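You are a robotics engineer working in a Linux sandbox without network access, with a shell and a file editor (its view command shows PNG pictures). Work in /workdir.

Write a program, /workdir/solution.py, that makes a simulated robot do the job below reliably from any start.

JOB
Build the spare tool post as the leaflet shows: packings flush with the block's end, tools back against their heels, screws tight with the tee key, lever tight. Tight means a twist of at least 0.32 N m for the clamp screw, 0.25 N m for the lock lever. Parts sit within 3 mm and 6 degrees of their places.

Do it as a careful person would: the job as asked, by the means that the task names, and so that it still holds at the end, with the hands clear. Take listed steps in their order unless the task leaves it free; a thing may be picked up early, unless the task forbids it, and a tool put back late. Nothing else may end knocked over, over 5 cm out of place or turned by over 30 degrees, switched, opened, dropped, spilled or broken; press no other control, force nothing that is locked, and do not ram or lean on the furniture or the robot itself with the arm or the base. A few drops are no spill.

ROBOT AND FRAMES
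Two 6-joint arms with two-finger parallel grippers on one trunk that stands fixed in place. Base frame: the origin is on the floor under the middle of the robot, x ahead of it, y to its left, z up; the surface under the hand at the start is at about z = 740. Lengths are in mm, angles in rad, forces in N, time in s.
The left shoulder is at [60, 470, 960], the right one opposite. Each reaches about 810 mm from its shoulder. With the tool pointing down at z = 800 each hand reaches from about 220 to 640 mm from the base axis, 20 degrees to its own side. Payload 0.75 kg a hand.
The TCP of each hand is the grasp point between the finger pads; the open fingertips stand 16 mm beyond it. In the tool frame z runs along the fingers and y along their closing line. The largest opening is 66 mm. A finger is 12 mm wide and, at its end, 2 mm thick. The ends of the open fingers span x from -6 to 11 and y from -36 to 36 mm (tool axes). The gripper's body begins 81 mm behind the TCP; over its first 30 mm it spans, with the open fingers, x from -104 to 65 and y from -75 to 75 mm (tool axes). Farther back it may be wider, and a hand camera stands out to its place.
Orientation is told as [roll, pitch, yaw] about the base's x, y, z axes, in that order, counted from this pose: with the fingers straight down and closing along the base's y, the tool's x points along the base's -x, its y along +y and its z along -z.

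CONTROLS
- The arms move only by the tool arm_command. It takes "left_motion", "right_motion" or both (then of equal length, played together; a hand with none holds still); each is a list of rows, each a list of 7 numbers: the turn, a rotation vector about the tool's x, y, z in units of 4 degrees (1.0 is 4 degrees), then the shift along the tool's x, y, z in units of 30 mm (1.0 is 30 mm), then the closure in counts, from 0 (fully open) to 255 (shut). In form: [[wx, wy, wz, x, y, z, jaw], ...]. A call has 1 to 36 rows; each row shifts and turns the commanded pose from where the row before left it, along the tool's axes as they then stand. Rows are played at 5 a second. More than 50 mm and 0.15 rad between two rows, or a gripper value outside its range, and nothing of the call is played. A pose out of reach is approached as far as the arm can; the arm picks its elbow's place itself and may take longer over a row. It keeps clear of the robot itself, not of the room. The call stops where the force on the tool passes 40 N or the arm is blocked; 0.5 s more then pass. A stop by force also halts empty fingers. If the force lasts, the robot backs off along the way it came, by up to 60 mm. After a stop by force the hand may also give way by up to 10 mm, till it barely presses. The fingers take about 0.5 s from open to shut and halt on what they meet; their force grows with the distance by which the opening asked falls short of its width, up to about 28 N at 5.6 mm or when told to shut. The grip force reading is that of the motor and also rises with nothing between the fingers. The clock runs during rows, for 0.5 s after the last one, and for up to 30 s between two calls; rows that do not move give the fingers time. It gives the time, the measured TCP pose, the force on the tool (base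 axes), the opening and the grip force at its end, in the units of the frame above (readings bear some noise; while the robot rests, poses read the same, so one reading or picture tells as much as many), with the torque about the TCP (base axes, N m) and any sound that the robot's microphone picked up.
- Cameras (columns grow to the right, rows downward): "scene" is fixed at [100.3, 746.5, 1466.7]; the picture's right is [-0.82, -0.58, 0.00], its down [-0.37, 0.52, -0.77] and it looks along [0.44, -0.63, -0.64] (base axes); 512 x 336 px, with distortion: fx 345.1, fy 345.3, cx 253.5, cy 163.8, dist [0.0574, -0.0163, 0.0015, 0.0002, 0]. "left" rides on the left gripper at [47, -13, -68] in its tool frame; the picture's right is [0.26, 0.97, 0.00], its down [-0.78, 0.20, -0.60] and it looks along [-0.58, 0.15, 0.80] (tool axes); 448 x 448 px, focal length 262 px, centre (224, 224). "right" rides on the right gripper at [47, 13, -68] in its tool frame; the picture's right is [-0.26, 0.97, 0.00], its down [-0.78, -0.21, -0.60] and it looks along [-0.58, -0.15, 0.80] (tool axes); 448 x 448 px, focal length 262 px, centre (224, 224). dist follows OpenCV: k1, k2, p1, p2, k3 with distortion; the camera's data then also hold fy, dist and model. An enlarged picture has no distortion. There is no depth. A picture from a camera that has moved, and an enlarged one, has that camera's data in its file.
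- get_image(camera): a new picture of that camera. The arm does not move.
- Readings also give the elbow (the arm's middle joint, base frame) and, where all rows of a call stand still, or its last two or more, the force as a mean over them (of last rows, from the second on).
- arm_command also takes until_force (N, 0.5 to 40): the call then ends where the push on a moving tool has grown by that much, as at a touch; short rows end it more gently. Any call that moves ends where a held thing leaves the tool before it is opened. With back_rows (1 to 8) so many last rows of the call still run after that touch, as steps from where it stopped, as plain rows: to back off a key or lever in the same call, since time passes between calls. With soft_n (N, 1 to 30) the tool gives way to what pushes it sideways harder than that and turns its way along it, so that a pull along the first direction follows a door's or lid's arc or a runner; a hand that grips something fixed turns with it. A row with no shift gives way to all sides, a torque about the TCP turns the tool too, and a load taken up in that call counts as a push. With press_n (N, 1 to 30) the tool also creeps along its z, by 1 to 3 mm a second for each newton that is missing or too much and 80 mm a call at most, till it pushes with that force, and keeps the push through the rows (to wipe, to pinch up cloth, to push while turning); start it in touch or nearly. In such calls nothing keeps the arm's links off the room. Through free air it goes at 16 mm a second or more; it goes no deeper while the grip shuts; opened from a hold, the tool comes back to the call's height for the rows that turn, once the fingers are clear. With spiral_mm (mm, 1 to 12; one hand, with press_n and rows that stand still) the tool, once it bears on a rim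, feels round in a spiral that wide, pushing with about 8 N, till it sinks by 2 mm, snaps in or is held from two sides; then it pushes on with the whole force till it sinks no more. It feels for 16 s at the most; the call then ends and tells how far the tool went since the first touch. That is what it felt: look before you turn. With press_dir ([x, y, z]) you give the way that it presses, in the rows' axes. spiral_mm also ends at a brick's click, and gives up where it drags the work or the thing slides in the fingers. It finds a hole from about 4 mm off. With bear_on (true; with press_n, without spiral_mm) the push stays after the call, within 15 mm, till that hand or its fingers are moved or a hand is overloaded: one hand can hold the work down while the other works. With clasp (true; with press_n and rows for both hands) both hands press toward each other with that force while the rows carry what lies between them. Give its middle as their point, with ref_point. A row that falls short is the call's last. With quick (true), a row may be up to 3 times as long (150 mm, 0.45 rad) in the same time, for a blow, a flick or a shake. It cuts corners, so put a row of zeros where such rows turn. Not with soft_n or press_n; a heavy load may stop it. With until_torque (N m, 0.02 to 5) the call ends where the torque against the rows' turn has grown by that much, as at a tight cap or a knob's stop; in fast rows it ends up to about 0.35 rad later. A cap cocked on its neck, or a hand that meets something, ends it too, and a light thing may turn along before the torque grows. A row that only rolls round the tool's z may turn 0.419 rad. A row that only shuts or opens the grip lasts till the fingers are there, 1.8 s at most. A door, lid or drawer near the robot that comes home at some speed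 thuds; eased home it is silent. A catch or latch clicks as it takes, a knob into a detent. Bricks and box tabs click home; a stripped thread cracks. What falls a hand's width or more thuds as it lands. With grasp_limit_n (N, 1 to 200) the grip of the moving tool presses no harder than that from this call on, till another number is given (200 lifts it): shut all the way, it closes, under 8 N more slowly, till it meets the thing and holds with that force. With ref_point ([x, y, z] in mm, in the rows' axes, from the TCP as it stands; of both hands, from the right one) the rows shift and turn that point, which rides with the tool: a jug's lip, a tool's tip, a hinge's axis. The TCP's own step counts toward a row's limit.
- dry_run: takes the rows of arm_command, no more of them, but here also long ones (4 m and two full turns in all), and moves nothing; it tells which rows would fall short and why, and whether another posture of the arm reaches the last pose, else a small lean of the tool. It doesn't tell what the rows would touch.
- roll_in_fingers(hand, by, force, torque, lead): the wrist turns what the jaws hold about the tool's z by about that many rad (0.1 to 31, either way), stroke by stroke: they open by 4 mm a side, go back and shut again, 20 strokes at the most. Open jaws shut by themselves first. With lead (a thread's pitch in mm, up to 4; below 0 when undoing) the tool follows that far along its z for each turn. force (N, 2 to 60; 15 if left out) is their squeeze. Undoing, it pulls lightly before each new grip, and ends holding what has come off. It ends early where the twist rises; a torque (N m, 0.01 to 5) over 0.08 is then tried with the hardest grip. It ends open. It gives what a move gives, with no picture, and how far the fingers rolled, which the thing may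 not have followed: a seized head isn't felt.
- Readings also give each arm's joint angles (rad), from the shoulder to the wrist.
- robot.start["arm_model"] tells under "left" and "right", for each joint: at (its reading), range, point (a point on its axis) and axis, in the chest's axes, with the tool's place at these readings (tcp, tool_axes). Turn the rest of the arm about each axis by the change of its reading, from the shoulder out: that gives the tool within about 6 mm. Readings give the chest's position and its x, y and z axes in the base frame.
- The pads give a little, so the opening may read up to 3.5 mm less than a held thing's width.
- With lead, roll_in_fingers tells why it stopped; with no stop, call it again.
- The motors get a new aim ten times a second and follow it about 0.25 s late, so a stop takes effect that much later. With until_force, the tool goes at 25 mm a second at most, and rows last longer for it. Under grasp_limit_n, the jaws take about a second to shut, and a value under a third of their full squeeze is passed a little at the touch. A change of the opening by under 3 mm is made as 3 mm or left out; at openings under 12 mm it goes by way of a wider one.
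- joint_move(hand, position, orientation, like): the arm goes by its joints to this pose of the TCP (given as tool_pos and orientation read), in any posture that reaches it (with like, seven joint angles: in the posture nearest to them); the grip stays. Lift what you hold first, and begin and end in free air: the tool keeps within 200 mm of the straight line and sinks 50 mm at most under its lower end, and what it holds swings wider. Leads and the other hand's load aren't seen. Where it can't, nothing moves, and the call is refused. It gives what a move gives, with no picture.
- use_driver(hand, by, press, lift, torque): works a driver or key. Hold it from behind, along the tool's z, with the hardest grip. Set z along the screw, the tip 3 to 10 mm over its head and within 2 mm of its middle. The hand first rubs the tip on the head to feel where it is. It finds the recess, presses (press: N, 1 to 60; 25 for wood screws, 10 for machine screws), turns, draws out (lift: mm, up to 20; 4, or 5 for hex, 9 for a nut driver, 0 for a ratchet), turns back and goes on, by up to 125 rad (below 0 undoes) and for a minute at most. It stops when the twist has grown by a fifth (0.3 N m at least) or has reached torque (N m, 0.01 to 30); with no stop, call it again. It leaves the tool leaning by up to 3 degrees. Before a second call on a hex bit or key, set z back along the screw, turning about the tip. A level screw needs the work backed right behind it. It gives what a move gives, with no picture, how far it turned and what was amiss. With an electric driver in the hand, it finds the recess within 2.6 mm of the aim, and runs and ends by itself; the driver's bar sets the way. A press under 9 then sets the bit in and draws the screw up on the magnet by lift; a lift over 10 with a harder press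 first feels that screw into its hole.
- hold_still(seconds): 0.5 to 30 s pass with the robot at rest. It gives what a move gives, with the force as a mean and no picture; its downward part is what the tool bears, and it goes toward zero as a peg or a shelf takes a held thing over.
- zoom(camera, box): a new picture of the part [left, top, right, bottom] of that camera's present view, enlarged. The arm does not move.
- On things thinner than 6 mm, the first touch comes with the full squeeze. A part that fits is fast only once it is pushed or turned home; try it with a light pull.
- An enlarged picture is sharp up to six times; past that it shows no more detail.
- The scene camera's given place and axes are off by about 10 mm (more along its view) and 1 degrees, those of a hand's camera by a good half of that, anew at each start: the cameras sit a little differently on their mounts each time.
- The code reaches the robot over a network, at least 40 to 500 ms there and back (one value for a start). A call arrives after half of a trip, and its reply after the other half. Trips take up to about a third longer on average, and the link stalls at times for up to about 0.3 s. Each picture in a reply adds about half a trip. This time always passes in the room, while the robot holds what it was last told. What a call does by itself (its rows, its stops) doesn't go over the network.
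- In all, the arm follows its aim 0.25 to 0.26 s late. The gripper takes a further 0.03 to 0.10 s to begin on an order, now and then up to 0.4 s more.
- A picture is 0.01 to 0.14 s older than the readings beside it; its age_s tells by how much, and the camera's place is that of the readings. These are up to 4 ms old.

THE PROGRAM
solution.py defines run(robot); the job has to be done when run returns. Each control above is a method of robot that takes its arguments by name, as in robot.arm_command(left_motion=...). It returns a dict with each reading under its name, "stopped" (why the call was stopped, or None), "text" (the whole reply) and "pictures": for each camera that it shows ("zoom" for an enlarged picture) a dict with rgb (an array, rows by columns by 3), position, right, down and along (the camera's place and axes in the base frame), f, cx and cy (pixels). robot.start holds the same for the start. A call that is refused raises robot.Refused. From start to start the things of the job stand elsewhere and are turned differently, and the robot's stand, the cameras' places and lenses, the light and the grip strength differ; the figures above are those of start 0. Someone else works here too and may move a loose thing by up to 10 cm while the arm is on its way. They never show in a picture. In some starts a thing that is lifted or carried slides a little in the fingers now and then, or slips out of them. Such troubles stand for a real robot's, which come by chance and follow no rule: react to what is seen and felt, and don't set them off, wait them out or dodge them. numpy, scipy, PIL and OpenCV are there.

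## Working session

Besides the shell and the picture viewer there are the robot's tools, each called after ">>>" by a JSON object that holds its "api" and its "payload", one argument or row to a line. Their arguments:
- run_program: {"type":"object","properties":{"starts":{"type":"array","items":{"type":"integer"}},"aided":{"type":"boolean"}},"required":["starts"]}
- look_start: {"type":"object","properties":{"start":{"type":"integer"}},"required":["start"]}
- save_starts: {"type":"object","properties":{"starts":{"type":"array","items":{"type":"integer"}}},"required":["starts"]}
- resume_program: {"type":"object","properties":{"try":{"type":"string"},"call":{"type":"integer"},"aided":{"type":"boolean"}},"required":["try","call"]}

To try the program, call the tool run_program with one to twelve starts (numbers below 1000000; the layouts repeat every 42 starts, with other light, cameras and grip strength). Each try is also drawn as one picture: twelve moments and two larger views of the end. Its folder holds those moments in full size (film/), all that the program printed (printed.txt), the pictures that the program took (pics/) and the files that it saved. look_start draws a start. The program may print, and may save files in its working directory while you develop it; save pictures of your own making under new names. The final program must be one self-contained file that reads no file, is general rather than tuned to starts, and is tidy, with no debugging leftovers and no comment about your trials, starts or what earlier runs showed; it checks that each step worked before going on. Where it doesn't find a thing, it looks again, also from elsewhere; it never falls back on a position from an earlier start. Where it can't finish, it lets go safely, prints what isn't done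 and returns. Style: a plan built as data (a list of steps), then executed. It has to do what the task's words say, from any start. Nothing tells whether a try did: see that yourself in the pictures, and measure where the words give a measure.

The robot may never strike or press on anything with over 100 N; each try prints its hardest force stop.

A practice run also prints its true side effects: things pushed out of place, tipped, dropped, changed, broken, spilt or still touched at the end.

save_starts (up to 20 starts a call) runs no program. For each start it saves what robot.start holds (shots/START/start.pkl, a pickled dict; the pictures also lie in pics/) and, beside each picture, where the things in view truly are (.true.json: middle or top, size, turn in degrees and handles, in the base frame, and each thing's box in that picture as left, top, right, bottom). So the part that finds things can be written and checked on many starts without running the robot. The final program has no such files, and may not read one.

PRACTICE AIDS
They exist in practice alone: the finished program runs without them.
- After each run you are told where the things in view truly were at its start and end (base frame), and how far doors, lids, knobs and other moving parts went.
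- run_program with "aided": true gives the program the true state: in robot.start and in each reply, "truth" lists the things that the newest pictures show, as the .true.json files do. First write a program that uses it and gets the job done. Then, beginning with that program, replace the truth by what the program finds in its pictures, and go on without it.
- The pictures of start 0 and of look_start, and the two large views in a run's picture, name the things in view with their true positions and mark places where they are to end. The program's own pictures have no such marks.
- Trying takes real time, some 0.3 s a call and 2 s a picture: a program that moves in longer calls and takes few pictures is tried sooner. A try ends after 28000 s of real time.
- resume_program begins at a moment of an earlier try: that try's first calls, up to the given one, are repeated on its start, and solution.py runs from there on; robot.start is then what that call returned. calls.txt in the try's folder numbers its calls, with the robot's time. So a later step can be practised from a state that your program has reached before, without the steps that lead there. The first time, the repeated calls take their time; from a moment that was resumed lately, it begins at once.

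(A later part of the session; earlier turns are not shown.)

View /workdir/tmp/m.png

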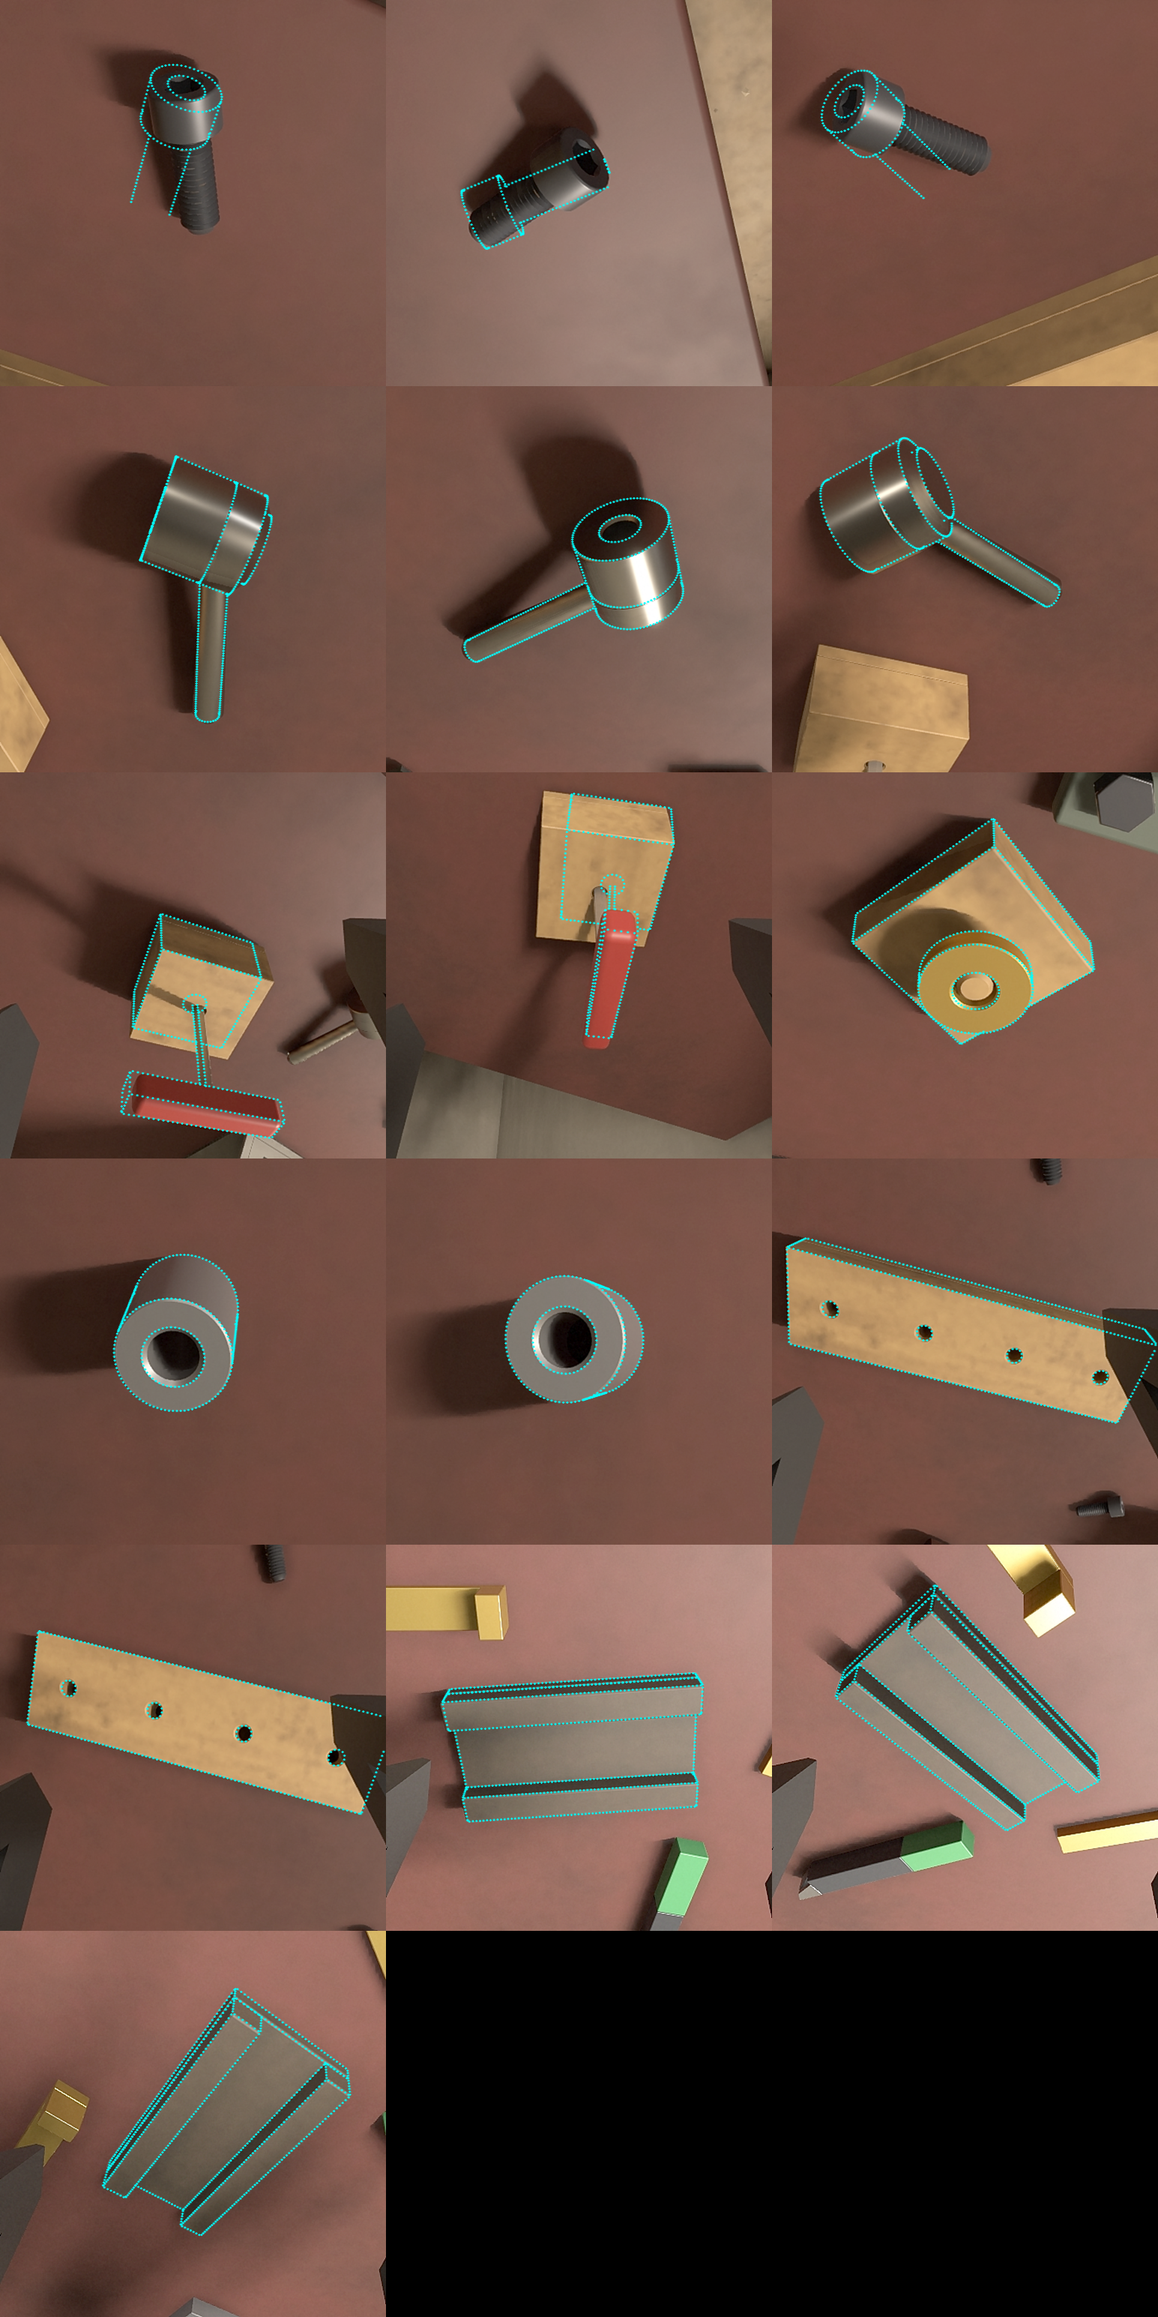

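```bash
cd /workdir; ls; cat exp/base.py; cat exp/vis.py
```

```text
exp
pics
runs
shots
solution.py
src
start0
tmp
import numpy as np, time, pickle, json
from scipy.spatial.transform import Rotation as Rot
np.set_printoptions(precision=2,suppress=True,linewidth=200)
R0=np.diag([-1.,1,-1])
def rot(v): return Rot.from_rotvec(v).as_matrix()
def rx(a): c,s=np.cos(a),np.sin(a); return np.array([[1,0,0],[0,c,-s],[0,s,c]])
def ry(a): c,s=np.cos(a),np.sin(a); return np.array([[c,0,s],[0,1,0],[-s,0,c]])
def rz(a): c,s=np.cos(a),np.sin(a); return np.array([[c,-s,0],[s,c,0],[0,0,1]])
def pose(R=np.eye(3),p=(0,0,0)):
    T=np.eye(4);T[:3,:3]=R;T[:3,3]=p;return T
def inv(T): return pose(T[:3,:3].T,-T[:3,:3].T@T[:3,3])
def logr(R): return Rot.from_matrix(R).as_rotvec()
def wrap(a): return (a+np.pi)%(2*np.pi)-np.pi
SH={'left':np.array([60,470,960.]),'right':np.array([60,-470,960.])}
SG={'left':-1,'right':1}
LIM=np.array([[-3.05,3.05],[-1.81,1.22],[0.22,3.1],[-3.05,3.05],[-1.83,2.19],[-3.05,3.05]])
def fk(h,q):
    s=SG[h];A=rz(s*q[0]);B=A@ry(q[1]+q[2]);R=B@rz(s*q[3])@ry(q[4])@rz(s*q[5])
    return pose(R,SH[h]+A@ry(q[1])@[60,0,300]+300*B[:,2]+200*R[:,2])
def ik(h,T):
    s=SG[h];w=T[:3,3]-200*T[:3,2]-SH[h];a=np.arctan2(w[1],w[0]);r=np.hypot(w[0],w[1]);d=np.hypot(r,w[2])
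    L=np.hypot(60,300);b=np.arctan2(60,300)
    c=(d*d-L*L-300**2)/(600*L)
    if abs(c)>1: return None
    e=np.arccos(c);q1=np.arctan2(r,w[2])-np.arctan2(300*np.sin(e),L+300*np.cos(e))-b;q2=e+b
    M=(rz(a)@ry(q1+q2)).T@T[:3,:3]
    q=np.array([s*a,q1,q2,s*np.arctan2(M[1,2],M[0,2]),np.arccos(np.clip(M[2,2],-1,1)),s*np.arctan2(M[2,1],-M[2,0])])
    return q if np.all((q>=LIM[:,0])&(q<=LIM[:,1])) else None
def toolR(az,tilt,roll=0): return rz(az)@ry(-tilt)@R0@rz(roll)
class Arm:
    def __init__(s,robot,h):
        s.robot=robot;s.h=h;s.jaw=0;s.take(robot.start);s.cmd=s.T.copy()
    def take(s,r):
        s.r=r;h=s.h;s.T=pose(Rot.from_euler('xyz',r[h+'_orientation']).as_matrix()@R0,r[h+'_tool_pos'])
        s.q=np.delete(r[h+'_joint angles'],2);s.F=np.array(r[h+'_contact_force']);s.M=np.array(r[h+'_ft_torque']);s.open=r[h+'_opening'];s.gf=r[h+'_grasp_force']
    def jm(s,T):
        r=s.robot.joint_move(hand=s.h,position=T[:3,3],orientation=Rot.from_matrix(T[:3,:3]@R0).as_euler('xyz'));s.take(r);s.cmd=T.copy();return r
    def play(s,Ts,jaw=None,**kw):
        if jaw is not None: s.jaw=jaw
        for i in range(0,len(Ts),36):
            rows=[]
            for T in Ts[i:i+36]:
                D=inv(s.cmd)@T;rows.append([*(logr(D[:3,:3])/np.radians(4)),*(D[:3,3]/30),s.jaw]);s.cmd=T.copy()
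            r=s.robot.arm_command(**{s.h+'_motion':rows},**kw);s.take(r)
            if r['stopped']: print('STOP',r['stopped']);break
        return r
    def line(s,T,v=40,w=0.12,hold=0,**kw):
        A=s.cmd;d=T[:3,3]-A[:3,3];a=logr(A[:3,:3].T@T[:3,:3]);n=max(1,int(np.ceil(max(np.linalg.norm(d)/v,np.linalg.norm(a)/w))))
        return s.play([pose(A[:3,:3]@rot(a*k/n),A[:3,3]+d*k/n) for k in range(1,n+1)]+[T]*hold,**kw)
    def joint(s,T,**kw):
        a=ik(s.h,s.cmd);b=ik(s.h,T);n=1
        while True:
            Ts=[fk(s.h,a+(b-a)*k/n) for k in range(n+1)]
            if all(np.linalg.norm((inv(x)@y)[:3,3])<45 and np.linalg.norm(logr((inv(x)@y)[:3,:3]))<.14 for x,y in zip(Ts,Ts[1:])): break
            n+=1
        return s.play(Ts[1:],**kw)
CAMP={'left':np.array([47,-13,-68.]),'right':np.array([47,13,-68.])}
def camR(h):
    s=SG[h];z=-CAMP[h]/np.linalg.norm(CAMP[h]);z=np.array([-0.575,-s*0.154,0.803]);z/=np.linalg.norm(z);x=np.array([-s*0.256,0.967,0]);x-=z*(x@z);x/=np.linalg.norm(x)
    return np.stack([x,np.cross(z,x),z],1)
def campose(p): return pose(np.stack([p['right'],p['down'],p['along']],1),p['position'])
def viewpose(h,P,dist,az,tilt,roll=0,px=(215,160)):
    R=toolR(az,tilt,roll);d=R@camR(h)@np.array([(px[0]-224)/262.3,(px[1]-224)/262.3,1]);d/=np.linalg.norm(d)
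    return pose(R,np.array(P)-d*dist-R@CAMP[h])
def azim(h,P): return np.arctan2(P[1]-SH[h][1],P[0]-SH[h][0])
def proj(p,X):
    d=np.asarray(X,float)-p['position'];z=d@p['along']
    return np.stack([p['cx']+p['f']*(d@p['right'])/z,p['cy']+p['f']*(d@p['down'])/z],-1)
LOG=[]
def snap(A,tag,box=None):
    r=A.robot.zoom(camera=A.h,box=[int(v) for v in box]) if box is not None else A.robot.get_image(camera=A.h)
    p=dict(r['pictures']['zoom' if box is not None else A.h]);p.update(tag=tag,h=A.h,T=A.T.copy(),q=A.q.copy(),cmd=A.cmd.copy(),open=A.open,box=box,truth=r.get('truth'))
    LOG.append(p);return p
def save(): pickle.dump(LOG,open('log.pkl','wb'))
import cv2
def unit(v): return v/np.linalg.norm(v,axis=-1,keepdims=True)
def apply(T,X): return np.asarray(X,float)@T[:3,:3].T+T[:3,3]
def frame_z(z):
    z=unit(np.asarray(z,float));x=unit(np.cross([0,1,0] if abs(z[1])<.9 else [1,0,0],z));return np.stack([x,np.cross(z,x),z],1)
class Shape:
    """Boxes (lo, hi), cylinders (p0, p1, r), drawn circles (centre, r[, normal]) and drawn lines."""
    def __init__(s,boxes=(),cyls=(),circles=(),lines=(),plain=(),tubes=()):
        s.boxes=[(np.array(a,float),np.array(b,float)) for a,b in list(boxes)+list(plain)]
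        s.cyls=[(pose(frame_z(np.subtract(b,a)),a),np.linalg.norm(np.subtract(b,a)),r) for a,b,r in list(cyls)+list(tubes)]
        s.circles=[(pose(frame_z(c[2] if len(c)>2 else (0,0,1)),c[0]),c[1]) for c in circles]
        for T,h,r in s.cyls[:len(cyls)]: s.circles+=[(T,r),(T@pose(p=(0,0,h)),r)]
        s.lines=[np.array(l,float) for l in lines]
        for lo,hi in s.boxes[:len(boxes)]:
            for k in range(3):
                for a in (lo,hi):
                    for b in (lo,hi):
                        p=np.zeros((2,3));p[:,k]=lo[k],hi[k];p[:,(k+1)%3]=a[(k+1)%3];p[:,(k+2)%3]=b[(k+2)%3];s.lines.append(p)
    def hides(s,eye,X,eps=.25):
        D=eye-X;out=np.zeros(len(X),bool);Di=1/np.where(abs(D)<1e-9,1e-9,D)
        for lo,hi in s.boxes:
            a=(lo+eps-X)*Di;b=(hi-eps-X)*Di
            out|=np.maximum(np.minimum(a,b).max(1),0)<np.minimum(np.maximum(a,b).min(1),1)
        for T,h,r in s.cyls:
            P=(X-T[:3,3])@T[:3,:3];V=D@T[:3,:3];vz=np.where(abs(V[:,2])<1e-9,1e-9,V[:,2])
            a=(V[:,:2]**2).sum(1)+1e-12;b=(P[:,:2]*V[:,:2]).sum(1);c=b*b-a*((P[:,:2]**2).sum(1)-(r-eps)**2);w=np.sqrt(np.maximum(c,0))
            z0=(eps-P[:,2])/vz;z1=(h-eps-P[:,2])/vz
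            out|=(c>0)&(np.maximum(np.maximum((-b-w)/a,np.minimum(z0,z1)),0)<np.minimum(np.minimum((-b+w)/a,np.maximum(z0,z1)),1))
        return out
    def edges(s,eye,step,counts=None):
        X=[];V=[];lines=list(s.lines);cn=[]
        for T,h,r in s.cyls:
            e=(eye-T[:3,3])@T[:3,:3];a=np.arctan2(e[1],e[0]);b=np.arccos(min(1,r/max(np.hypot(e[0],e[1]),1e-6)))
            lines+=[apply(T,[[r*np.cos(t),r*np.sin(t),z] for z in (0,h)]) for t in (a-b,a+b)]
        for a,b in lines:
            n=max(1,int(np.linalg.norm(b-a)/step)) if counts is None else counts[len(cn)];cn.append(n)
            X.append(a+np.outer((np.arange(n)+.5)/n,b-a));V.append(np.tile(unit(b-a),(n,1)))
        for T,r in s.circles:
            n=max(8,int(2*np.pi*r/step)) if counts is None else counts[len(cn)];cn.append(n);t=np.arange(n)*2*np.pi/n
            c=np.stack([np.cos(t),np.sin(t),0*t],1);X.append(apply(T,r*c));V.append(np.cross([0,0,1],c)@T[:3,:3].T)
        s.counts=cn
        return np.concatenate(X),np.concatenate(V)
class View:
    def __init__(s,p,C):
        s.p=p;s.rgb=p['rgb'];s.f=p['f'];s.c=np.array([p['cx'],p['cy']])-.5;s.C=C;s.size=np.array(s.rgb.shape[1::-1])
        im=cv2.GaussianBlur(s.rgb.astype(np.float32),(0,0),1.0);lev=cv2.GaussianBlur(im.mean(2),(0,0),5)[...,None]+14
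        s.gx=cv2.Sobel(im,cv2.CV_32F,1,0,scale=1/8)/lev;s.gy=cv2.Sobel(im,cv2.CV_32F,0,1,scale=1/8)/lev
    def pix(s,X):
        P=(np.asarray(X,float)-s.C[:3,3])@s.C[:3,:3];return s.c+s.f*P[...,:2]/P[...,2:]
    def outline(s,X,V):
        u=s.pix(X);t=s.pix(X+.01*V)-u;l=np.linalg.norm(t,axis=1,keepdims=True)+1e-12
        return u,t[:,::-1]*[1,-1]/l
    def inside(s,u,m=2): return ((u>m)&(u<s.size-1-m)).all(-1)
    def profile(s,u,n,reach):
        k=np.arange(-reach,reach+1,dtype=np.float32);t=n[:,::-1]*[1,-1];gn=0;gt=0
        for o in (-1.5,0,1.5):
            m=((u+o*t)[:,None]+k[:,None]*n[:,None]).astype(np.float32)
            gx,gy=(cv2.remap(g,m,None,cv2.INTER_LINEAR) for g in (s.gx,s.gy))
            gn=gn+gx*n[:,None,:1]+gy*n[:,None,1:];gt=gt+gx*t[:,None,:1]+gy*t[:,None,1:]
        gn=np.linalg.norm(gn,axis=2)/3;gt=np.linalg.norm(gt,axis=2)/3
        a,b,c=gn[:,:-2],gn[:,1:-1],gn[:,2:]
        at=k[1:-1]+np.clip((a-c)/np.minimum(2*(a-2*b+c),-1e-9),-.5,.5)
        g=np.maximum(b-1.5*gt[:,1:-1],0)**2
        return at,np.where((b>=a)&(b>c),g/(g+.025**2),0)
def visible(view,shape,T,others=(),px=7):
    eye=view.C[:3,3];e=apply(inv(T),eye);X,V=shape.edges(e,max(.8,px*np.linalg.norm(e)/view.f))
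    ok=~shape.hides(e,X);W=apply(T,X);ok&=((W-eye)@view.C[:3,2]>15)&view.inside(view.pix(W))
    for sh,To in others:
        Ti=inv(To);ok&=~sh.hides(apply(Ti,eye),apply(Ti,W))
    return X[ok],V[ok],ok
def match(at,w,d,sig):
    g=w*np.exp(-.5*((at-d[:,None])/sig)**2);t=g.sum(1)
    return (g*at).sum(1)/(t+1e-9),t/(t+.25)
def refine(view,shape,T,prior,others=(),sigs=(8,5,3,2,1.3,1)):
    """prior: 6x6 information on [turn, shift] about the shape's origin, world axes."""
    T0=T;x=np.zeros(6);H=np.zeros((6,6));score=0
    for sig in sigs:
        X,V,_=visible(view,shape,T,others)
        if len(X)<8: return T0,0*H,0,0
        W=apply(T,X);u,n=view.outline(W,V@T[:3,:3].T);at,w=view.profile(u,n,int(3*sig+2))
        P=(W-view.C[:3,3])@view.C[:3,:3]
        g=view.f/P[:,2:]*np.c_[n,-(n*P[:,:2]).sum(1)/P[:,2]]@view.C[:3,:3].T
        J=np.c_[np.cross(W-T[:3,3],g),g];dx=np.zeros(6)
        for _ in range(4):
            m,k=match(at,w,J@dx,sig);k=k/(sig*sig*4);H=J.T@(J*k[:,None])
            dx=np.linalg.solve(H+prior,J.T@(k*m)-prior@x)
        T=pose(rot(dx[:3])@T[:3,:3],T[:3,3]+dx[3:]);x=np.r_[logr(T[:3,:3]@T0[:3,:3].T),T[:3,3]-T0[:3,3]]
        score=(w*np.exp(-.5*((at-(J@dx)[:,None])/1.5)**2)).max(1).mean()
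    return T,H,score,len(X)
def slide_to(view,shape,T,reach,others=()):
    X,V,_=visible(view,shape,T,others,px=10)
    if len(X)<8: return T
    u,n=view.outline(apply(T,X),V@T[:3,:3].T);S=0;maps={}
    for (a,b),k in zip(np.round(u/2).astype(int),np.round(np.arctan2(n[:,1],n[:,0])*8/np.pi).astype(int)%8):
        if k not in maps:
            c,s_=np.cos(k*np.pi/8),np.sin(k*np.pi/8)
            g=np.maximum(np.linalg.norm(view.gx*c+view.gy*s_,axis=2)-1.5*np.linalg.norm(view.gy*c-view.gx*s_,axis=2),0)**2
            g=cv2.GaussianBlur(cv2.dilate((g/(g+.025**2)).astype(np.float32),np.ones((5,5))),(0,0),2)[::2,::2]
            maps[k]=np.pad(g,reach//2+1)
        S=S+maps[k][b+1:b+2+2*(reach//2),a+1:a+2+2*(reach//2)]
    d=(np.array(np.unravel_index(S.argmax(),S.shape))[::-1]-reach//2)*2
    z=(apply(T,X).mean(0)-view.C[:3,3])@view.C[:3,2]
    return pose(T[:3,:3],T[:3,3]+view.C[:3,:2]@d*z/view.f)
def info(rot_sig,pos_sig): return np.diag(1/np.r_[np.radians(rot_sig)*np.ones(3),pos_sig*np.ones(3)]**2)
def draw(view,items,scale=2,gamma=.7):
    im=cv2.resize((255*(view.rgb/255)**gamma).astype(np.uint8),None,fx=scale,fy=scale,interpolation=cv2.INTER_CUBIC)
    for k,(sh,T) in enumerate(items):
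        X,V,_=visible(view,sh,T,[o for j,o in enumerate(items) if j!=k],px=4)
        for u in view.pix(apply(T,X)): cv2.circle(im,tuple(np.round(((u+.5)*scale-.5)*8).astype(int)),7,[(0,255,255),(255,255,0),(255,0,255),(0,255,0)][k%4],-1,cv2.LINE_AA,3)
    return im
def fit_shape(make,d,free,views,Ts,others=None,iters=4,sig=1.3,show=True):
    from scipy.optimize import least_squares
    d=dict(d);Ts=list(Ts)
    for it in range(iters):
        sh=make(d);A=[];B=[];n_=len(free);H=np.eye(n_)*.05;g=np.zeros(n_);sc=[]
        for i,v in enumerate(views):
            o=others[i] if others else ()
            Ts[i],_,s_,_=refine(v,sh,Ts[i],info(3,10),o,sigs=(3,2,1.3,1));T=Ts[i];sc.append(s_)
            X,V,ok=visible(v,sh,T,o);cn=sh.counts;W=apply(T,X);u,n=v.outline(W,V@T[:3,:3].T);at,w=v.profile(u,n,10)
            m,k=match(at,w,np.zeros(len(u)),sig*(2 if it<iters//2 else 1));e=apply(inv(T),v.C[:3,3])
            Js=np.stack([((v.pix(apply(T,make({**d,f:d[f]+.01}).edges(e,1,cn)[0][ok]))-u)*n).sum(1)/.01 for f in free],1)
            Jp=np.stack([((v.pix(apply(pose(rot(x[:3])@T[:3,:3],T[:3,3]+x[3:]),X))-u)*n).sum(1)/1e-4 for x in np.eye(6)*1e-4],1)
            Hp=Jp.T@(Jp*k[:,None])+info(3,10)*4;Hx=Js.T@(Jp*k[:,None])
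            H+=Js.T@(Js*k[:,None])-Hx@np.linalg.solve(Hp,Hx.T);g+=Js.T@(k*m)-Hx@np.linalg.solve(Hp,Jp.T@(k*m))
        for f,x in zip(free,np.linalg.solve(H,g)): d[f]+=x
    if show: print({k:round(float(v),2) for k,v in d.items()},'\nsd',np.sqrt(np.diag(np.linalg.inv(H))).round(2),'\nscores',np.round(sc,2))
    return d,Ts
```

View /workdir/start0/pics/000_scene.png

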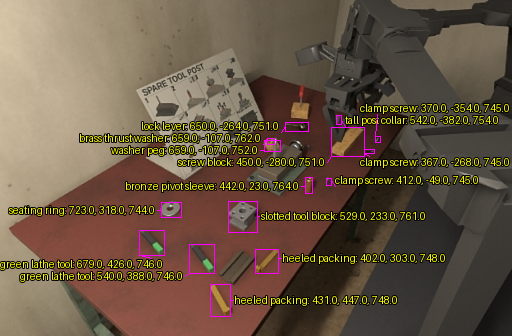

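```bash
cd /workdir; ls -la src pics tmp exp runs | head -120; cat tmp/f_parts.py; cat tmp/h.py; cat tmp/mont.py; cat tmp/sl.py
```

```text
exp:
total 44
drwxr-xr-x 2 agent agent 4096 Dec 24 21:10 .
drwxr-xr-x 9 agent agent 4096 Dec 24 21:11 ..
-rw-r--r-- 1 agent agent 4431 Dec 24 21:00 base.py
-rw-r--r-- 1 agent agent  518 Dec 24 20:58 e1.py
-rw-r--r-- 1 agent agent 1432 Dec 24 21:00 e2.py
-rw-r--r-- 1 agent agent 1454 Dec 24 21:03 e3.py
-rw-r--r-- 1 agent agent  253 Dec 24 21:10 e4.py
-rw-r--r-- 1 agent agent 8284 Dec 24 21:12 vis.py

pics:
total 8
drwxr-xr-x 2 agent agent 4096 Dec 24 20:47 .
drwxr-xr-x 9 agent agent 4096 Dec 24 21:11 ..

runs:
total 60
drwxr-xr-x 15 agent agent 4096 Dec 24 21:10 .
drwxr-xr-x  9 agent agent 4096 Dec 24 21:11 ..
drwxr-xr-x  4 agent agent 4096 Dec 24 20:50 002_start0
drwxr-xr-x  4 agent agent 4096 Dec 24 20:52 003_start0
drwxr-xr-x  4 agent agent 4096 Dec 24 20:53 004_start0
drwxr-xr-x  4 agent agent 4096 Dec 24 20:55 005_start0
drwxr-xr-x  4 agent agent 4096 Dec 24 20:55 006_start0
drwxr-xr-x  4 agent agent 4096 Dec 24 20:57 007_start0
drwxr-xr-x  4 agent agent 4096 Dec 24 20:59 008_start0
drwxr-xr-x  4 agent agent 4096 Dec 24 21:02 009_start0
drwxr-xr-x  4 agent agent 4096 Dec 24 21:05 010_start0
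drwxr-xr-x  4 agent agent 4096 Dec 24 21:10 011_start0
drwxr-xr-x  4 agent agent 4096 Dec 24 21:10 011_start1
drwxr-xr-x  4 agent agent 4096 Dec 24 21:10 011_start2
drwxr-xr-x  4 agent agent 4096 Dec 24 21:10 011_start3

src:
total 8
drwxr-xr-x 2 agent agent 4096 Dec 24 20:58 .
drwxr-xr-x 9 agent agent 4096 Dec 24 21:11 ..

tmp:
total 6940
drwxr-xr-x 2 agent agent    4096 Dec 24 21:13 .
drwxr-xr-x 9 agent agent    4096 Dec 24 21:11 ..
-rw-r--r-- 1 agent agent    2169 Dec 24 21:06 ba1.py
-rw-r--r-- 1 agent agent    2339 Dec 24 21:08 f_arm.py
-rw-r--r-- 1 agent agent     981 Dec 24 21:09 f_fing.py
-rw-r--r-- 1 agent agent    2724 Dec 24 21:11 f_fing2.py
-rw-r--r-- 1 agent agent    4022 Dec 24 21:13 f_parts.py
-rw-r--r-- 1 agent agent    1213 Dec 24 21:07 f_slide.py
-rw-r--r-- 1 agent agent     678 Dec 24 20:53 geo.py
-rw-r--r-- 1 agent agent     150 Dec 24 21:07 h.py
-rw-r--r-- 1 agent agent     591 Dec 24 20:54 kin.py
-rw-r--r-- 1 agent agent 2664123 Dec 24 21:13 m.png
-rw-r--r-- 1 agent agent 2042514 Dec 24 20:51 m1.png
-rw-r--r-- 1 agent agent 2331903 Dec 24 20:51 m2.png
-rw-r--r-- 1 agent agent     848 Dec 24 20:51 mont.py
-rw-r--r-- 1 agent agent     346 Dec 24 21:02 sl.py
-rw-r--r-- 1 agent agent    5993 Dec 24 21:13 slide.pkl
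exec(open('tmp/h.py').read())
L=pickle.load(open('runs/009_start0/log.pkl','rb'))+[p for p in pickle.load(open('runs/010_start0/log.pkl','rb')) if p['tag']=='ring']
CAL={'left':([0.25,-0.17,0.38,-1.67,1.44,-0.82],[0.1,0.32,0.35],[-3.36,-3.34,-9.44]),'right':([1.17,-0.17,0.15,-2.98,0.58,-0.06],[0.16,-0.28,-0.37],[7.09,5.6,2.54])}
def truecam(p):
    h=p['h'];o,r,t=CAL[h];CM=pose(camR(h),CAMP[h]);q=ik(h,campose(p)@inv(CM))
    return fk(h,q+np.radians(o))@CM@pose(rot(np.radians(r)),t)
def G(d): return type('G',(),d)
def block(d):
    g=G(d);return Shape(boxes=[((-28,-26,0),(28,26,g.z1)),((-g.w,-26,g.z1),(g.w,26,g.z2)),((-28,-26,g.z2),(28,26,42))],
      circles=[((0,0,42),g.r1),((0,0,42-g.c1),g.r2)]+[((x*g.hx,y*g.hy,z),r) for x in (-1,1) for y in (-1,1) for z,r in ((42,g.r3),(42-g.c2,g.r4))])
def ring(d):
    g=G(d);return Shape(cyls=[((0,0,0),(0,0,g.h),27)],circles=[((0,0,g.h),g.r1),((0,0,g.h-1.2),g.r2),((19,0,g.h),g.r3),((19,0,g.h-1.2),g.r4)])
def pack(d):
    g=G(d);return Shape(boxes=[((-g.w,-39,0),(g.w,39,g.t)),((-g.w,-39,g.t),(g.w,-39+g.l,g.h))])
def tool(d):
    g=G(d);return Shape(boxes=[((-6,-48,0),(6,g.g,12)),((-6,g.g,0),(6,g.e,12))],lines=[((g.a,g.e,12),(g.tx,48,12)),((g.b,g.e,12),(g.tx,48,12))])
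def rest(d):
    g=G(d);return Shape(boxes=[((-42,-22,0),(42,22,g.t)),((-42,-22,g.t),(42,-g.w,14)),((-42,g.w,g.t),(42,22,14))])
def sleeve(d):
    g=G(d);return Shape(tubes=[((0,0,0),(0,0,47),9)],circles=[((0,0,.5),9),((0,0,47),9),((0,0,48),g.r0),((0,0,48),g.r1),((0,0,47),g.r2)])
def collar(d):
    g=G(d);return Shape(cyls=[((0,0,0),(0,0,27.7),12)],circles=[((0,0,28),g.r1),((0,0,26.8),g.r2)])
def screw(d):
    g=G(d);return Shape(cyls=[((0,0,g.l),(0,0,30),6.5)],tubes=[((0,0,g.t),(0,0,g.l),g.r)],circles=[((0,0,0),g.r0),((0,0,30),g.r1)])
def sblock(d):
    g=G(d);return Shape(boxes=[((-85,-22,0),(85,22,22))],circles=[((x,0,22),g.r) for x in (-g.b,-g.a,g.a,g.b)])
def lever(d):
    g=G(d);return Shape(cyls=[((0,0,0),(0,0,g.h),15),((0,10,g.z0),(0,g.y1,g.z1),g.r)],circles=[((0,0,g.m),15),((0,0,g.h2),g.r2),((0,0,0),g.r1)],tubes=[((0,0,g.h),(0,0,g.h2),g.r2)])
def peg(d):
    g=G(d);return Shape(boxes=[((-22,-22,0),(22,22,g.h))],cyls=[((0,0,20),(0,0,25),14)],circles=[((0,0,25),g.r1),((0,0,24),g.r2)])
def key(d):
    g=G(d);return Shape(boxes=[((-g.a,-g.b,0),(g.a,g.b,34)),((-36,-g.w,g.z),(36,g.w,112))],tubes=[((0,0,34),(0,0,g.z),g.r)],circles=[((0,0,34),g.r1)])
rad=np.radians
def P(x,y,yaw,z=740): return pose(rz(rad(yaw)),(x-4,y+2,z))
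J={'block':(block,dict(z1=9,z2=33,w=14,r1=10.5,r2=9.4,c1=1.2,hx=21,hy=16,r3=5,r4=4,c2=1.2),[P(529,233,90)]),
'ring':(ring,dict(h=8,r1=10.5,r2=9.4,r3=5,r4=3.8),[P(723,318,32+a) for a in (0,90,180,270)]),
'pack':(pack,dict(w=6,t=4,l=7,h=17),[P(402,303,177+a) for a in (0,180)]),
'tool':(tool,dict(g=-18,e=36,a=-6,b=3,tx=-5),[P(540,388,-107+a) for a in (0,180)]),
'rest':(rest,dict(t=4,w=13),[P(450,360,-90)]),
'sleeve':(sleeve,dict(r0=8,r1=6.5,r2=5.5),[P(442,23,0)]),
'collar':(collar,dict(r1=6.5,r2=5.5),[P(542,-382,0)]),
'screw':(screw,dict(l=22,t=1,r=3.9,r0=3,r1=3.3),[P(367,-268,87+a,745)@pose(rx(rad(81)))@pose(p=(0,0,-15)) for a in (0,90,180,270)]),
'sblock':(sblock,dict(r=4.5,a=22,b=66),[P(450,-280,-90)]),
'lever':(lever,dict(h=27,h2=30,r2=12,m=18,r1=6,z0=22,y1=66,z1=40,r=4.3),[P(650,-264,-16+a,755)@pose(ry(rad(b)))@pose(p=(0,-26.5,-22)) for a in (0,90,180,270) for b in (90,-90)]),
'washer':(peg,dict(h=14,r1=6.5,r2=4),[P(659,-107,-126)]),
'key':(key,dict(a=25,b=25,w=7,z=98,r=3.2,r1=4.5),[P(690,-361,-66)])}
ims=[]
for tag in sys.argv[1:]:
    make,d,T0s=J[tag];V=[View(p,truecam(p)) for p in L if p['tag']==tag];sh=make(d);Ts=[]
    for v in V:
        c=[refine(v,sh,slide_to(v,sh,T,60),info(3,4),sigs=(10,8,5,3,2,1.3,1)) for T in T0s];k=np.argmax([x[2] for x in c]);Ts.append(c[k][0])
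    print(tag,k);d,Ts=fit_shape(make,d,list(d),V,Ts,iters=8,sig=1.5)
    for T in Ts: print('  ',T[:3,3],np.degrees(Rot.from_matrix(T[:3,:3]).as_euler('xyz')))
    ims+=[draw(v,[(make(d),T)],1.15) for v,T in list(zip(V,Ts))[:3]]
mont(ims,3,'tmp/m.png')
import sys;sys.path.insert(0,'/workdir/tmp')
exec(open('/workdir/exp/base.py').read());exec(open('/workdir/exp/vis.py').read())
from mont import mont
import sys,pickle,numpy as np
from PIL import Image,ImageDraw
def mont(ims,cols,out,labels=None,scale=1):
    ims=[Image.fromarray(i) if isinstance(i,np.ndarray) else (Image.open(i).convert('RGB') if isinstance(i,str) else i) for i in ims]
    if scale!=1: ims=[i.resize((int(i.width*scale),int(i.height*scale)),Image.LANCZOS) for i in ims]
    w=max(i.width for i in ims);h=max(i.height for i in ims)
    rows=(len(ims)+cols-1)//cols
    M=Image.new('RGB',(w*cols,h*rows))
    d=ImageDraw.Draw(M)
    for k,i in enumerate(ims):
        M.paste(i,((k%cols)*w,(k//cols)*h))
        if labels: d.text(((k%cols)*w+3,(k//cols)*h+3),str(labels[k]),fill=(255,255,0))
    M.save(out)
if __name__=='__main__':
    out=sys.argv[1];cols=int(sys.argv[2]);scale=float(sys.argv[3])
    mont(sys.argv[4:],cols,out,[s.split('/')[-1] for s in sys.argv[4:]],scale)
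import sys,pickle;sys.path.insert(0,'tmp')
from mont import *
L=pickle.load(open(sys.argv[1],'rb'));tags=sys.argv[4:]
S=[(i,p) for i,p in enumerate(L) if p['tag'] in tags or str(i) in tags or not tags]
mont([np.ascontiguousarray(p['rgb'][::-1,::-1]) for i,p in S],int(sys.argv[2]),'tmp/m.png',[f"{i} {p['tag']}" for i,p in S],float(sys.argv[3]))
```

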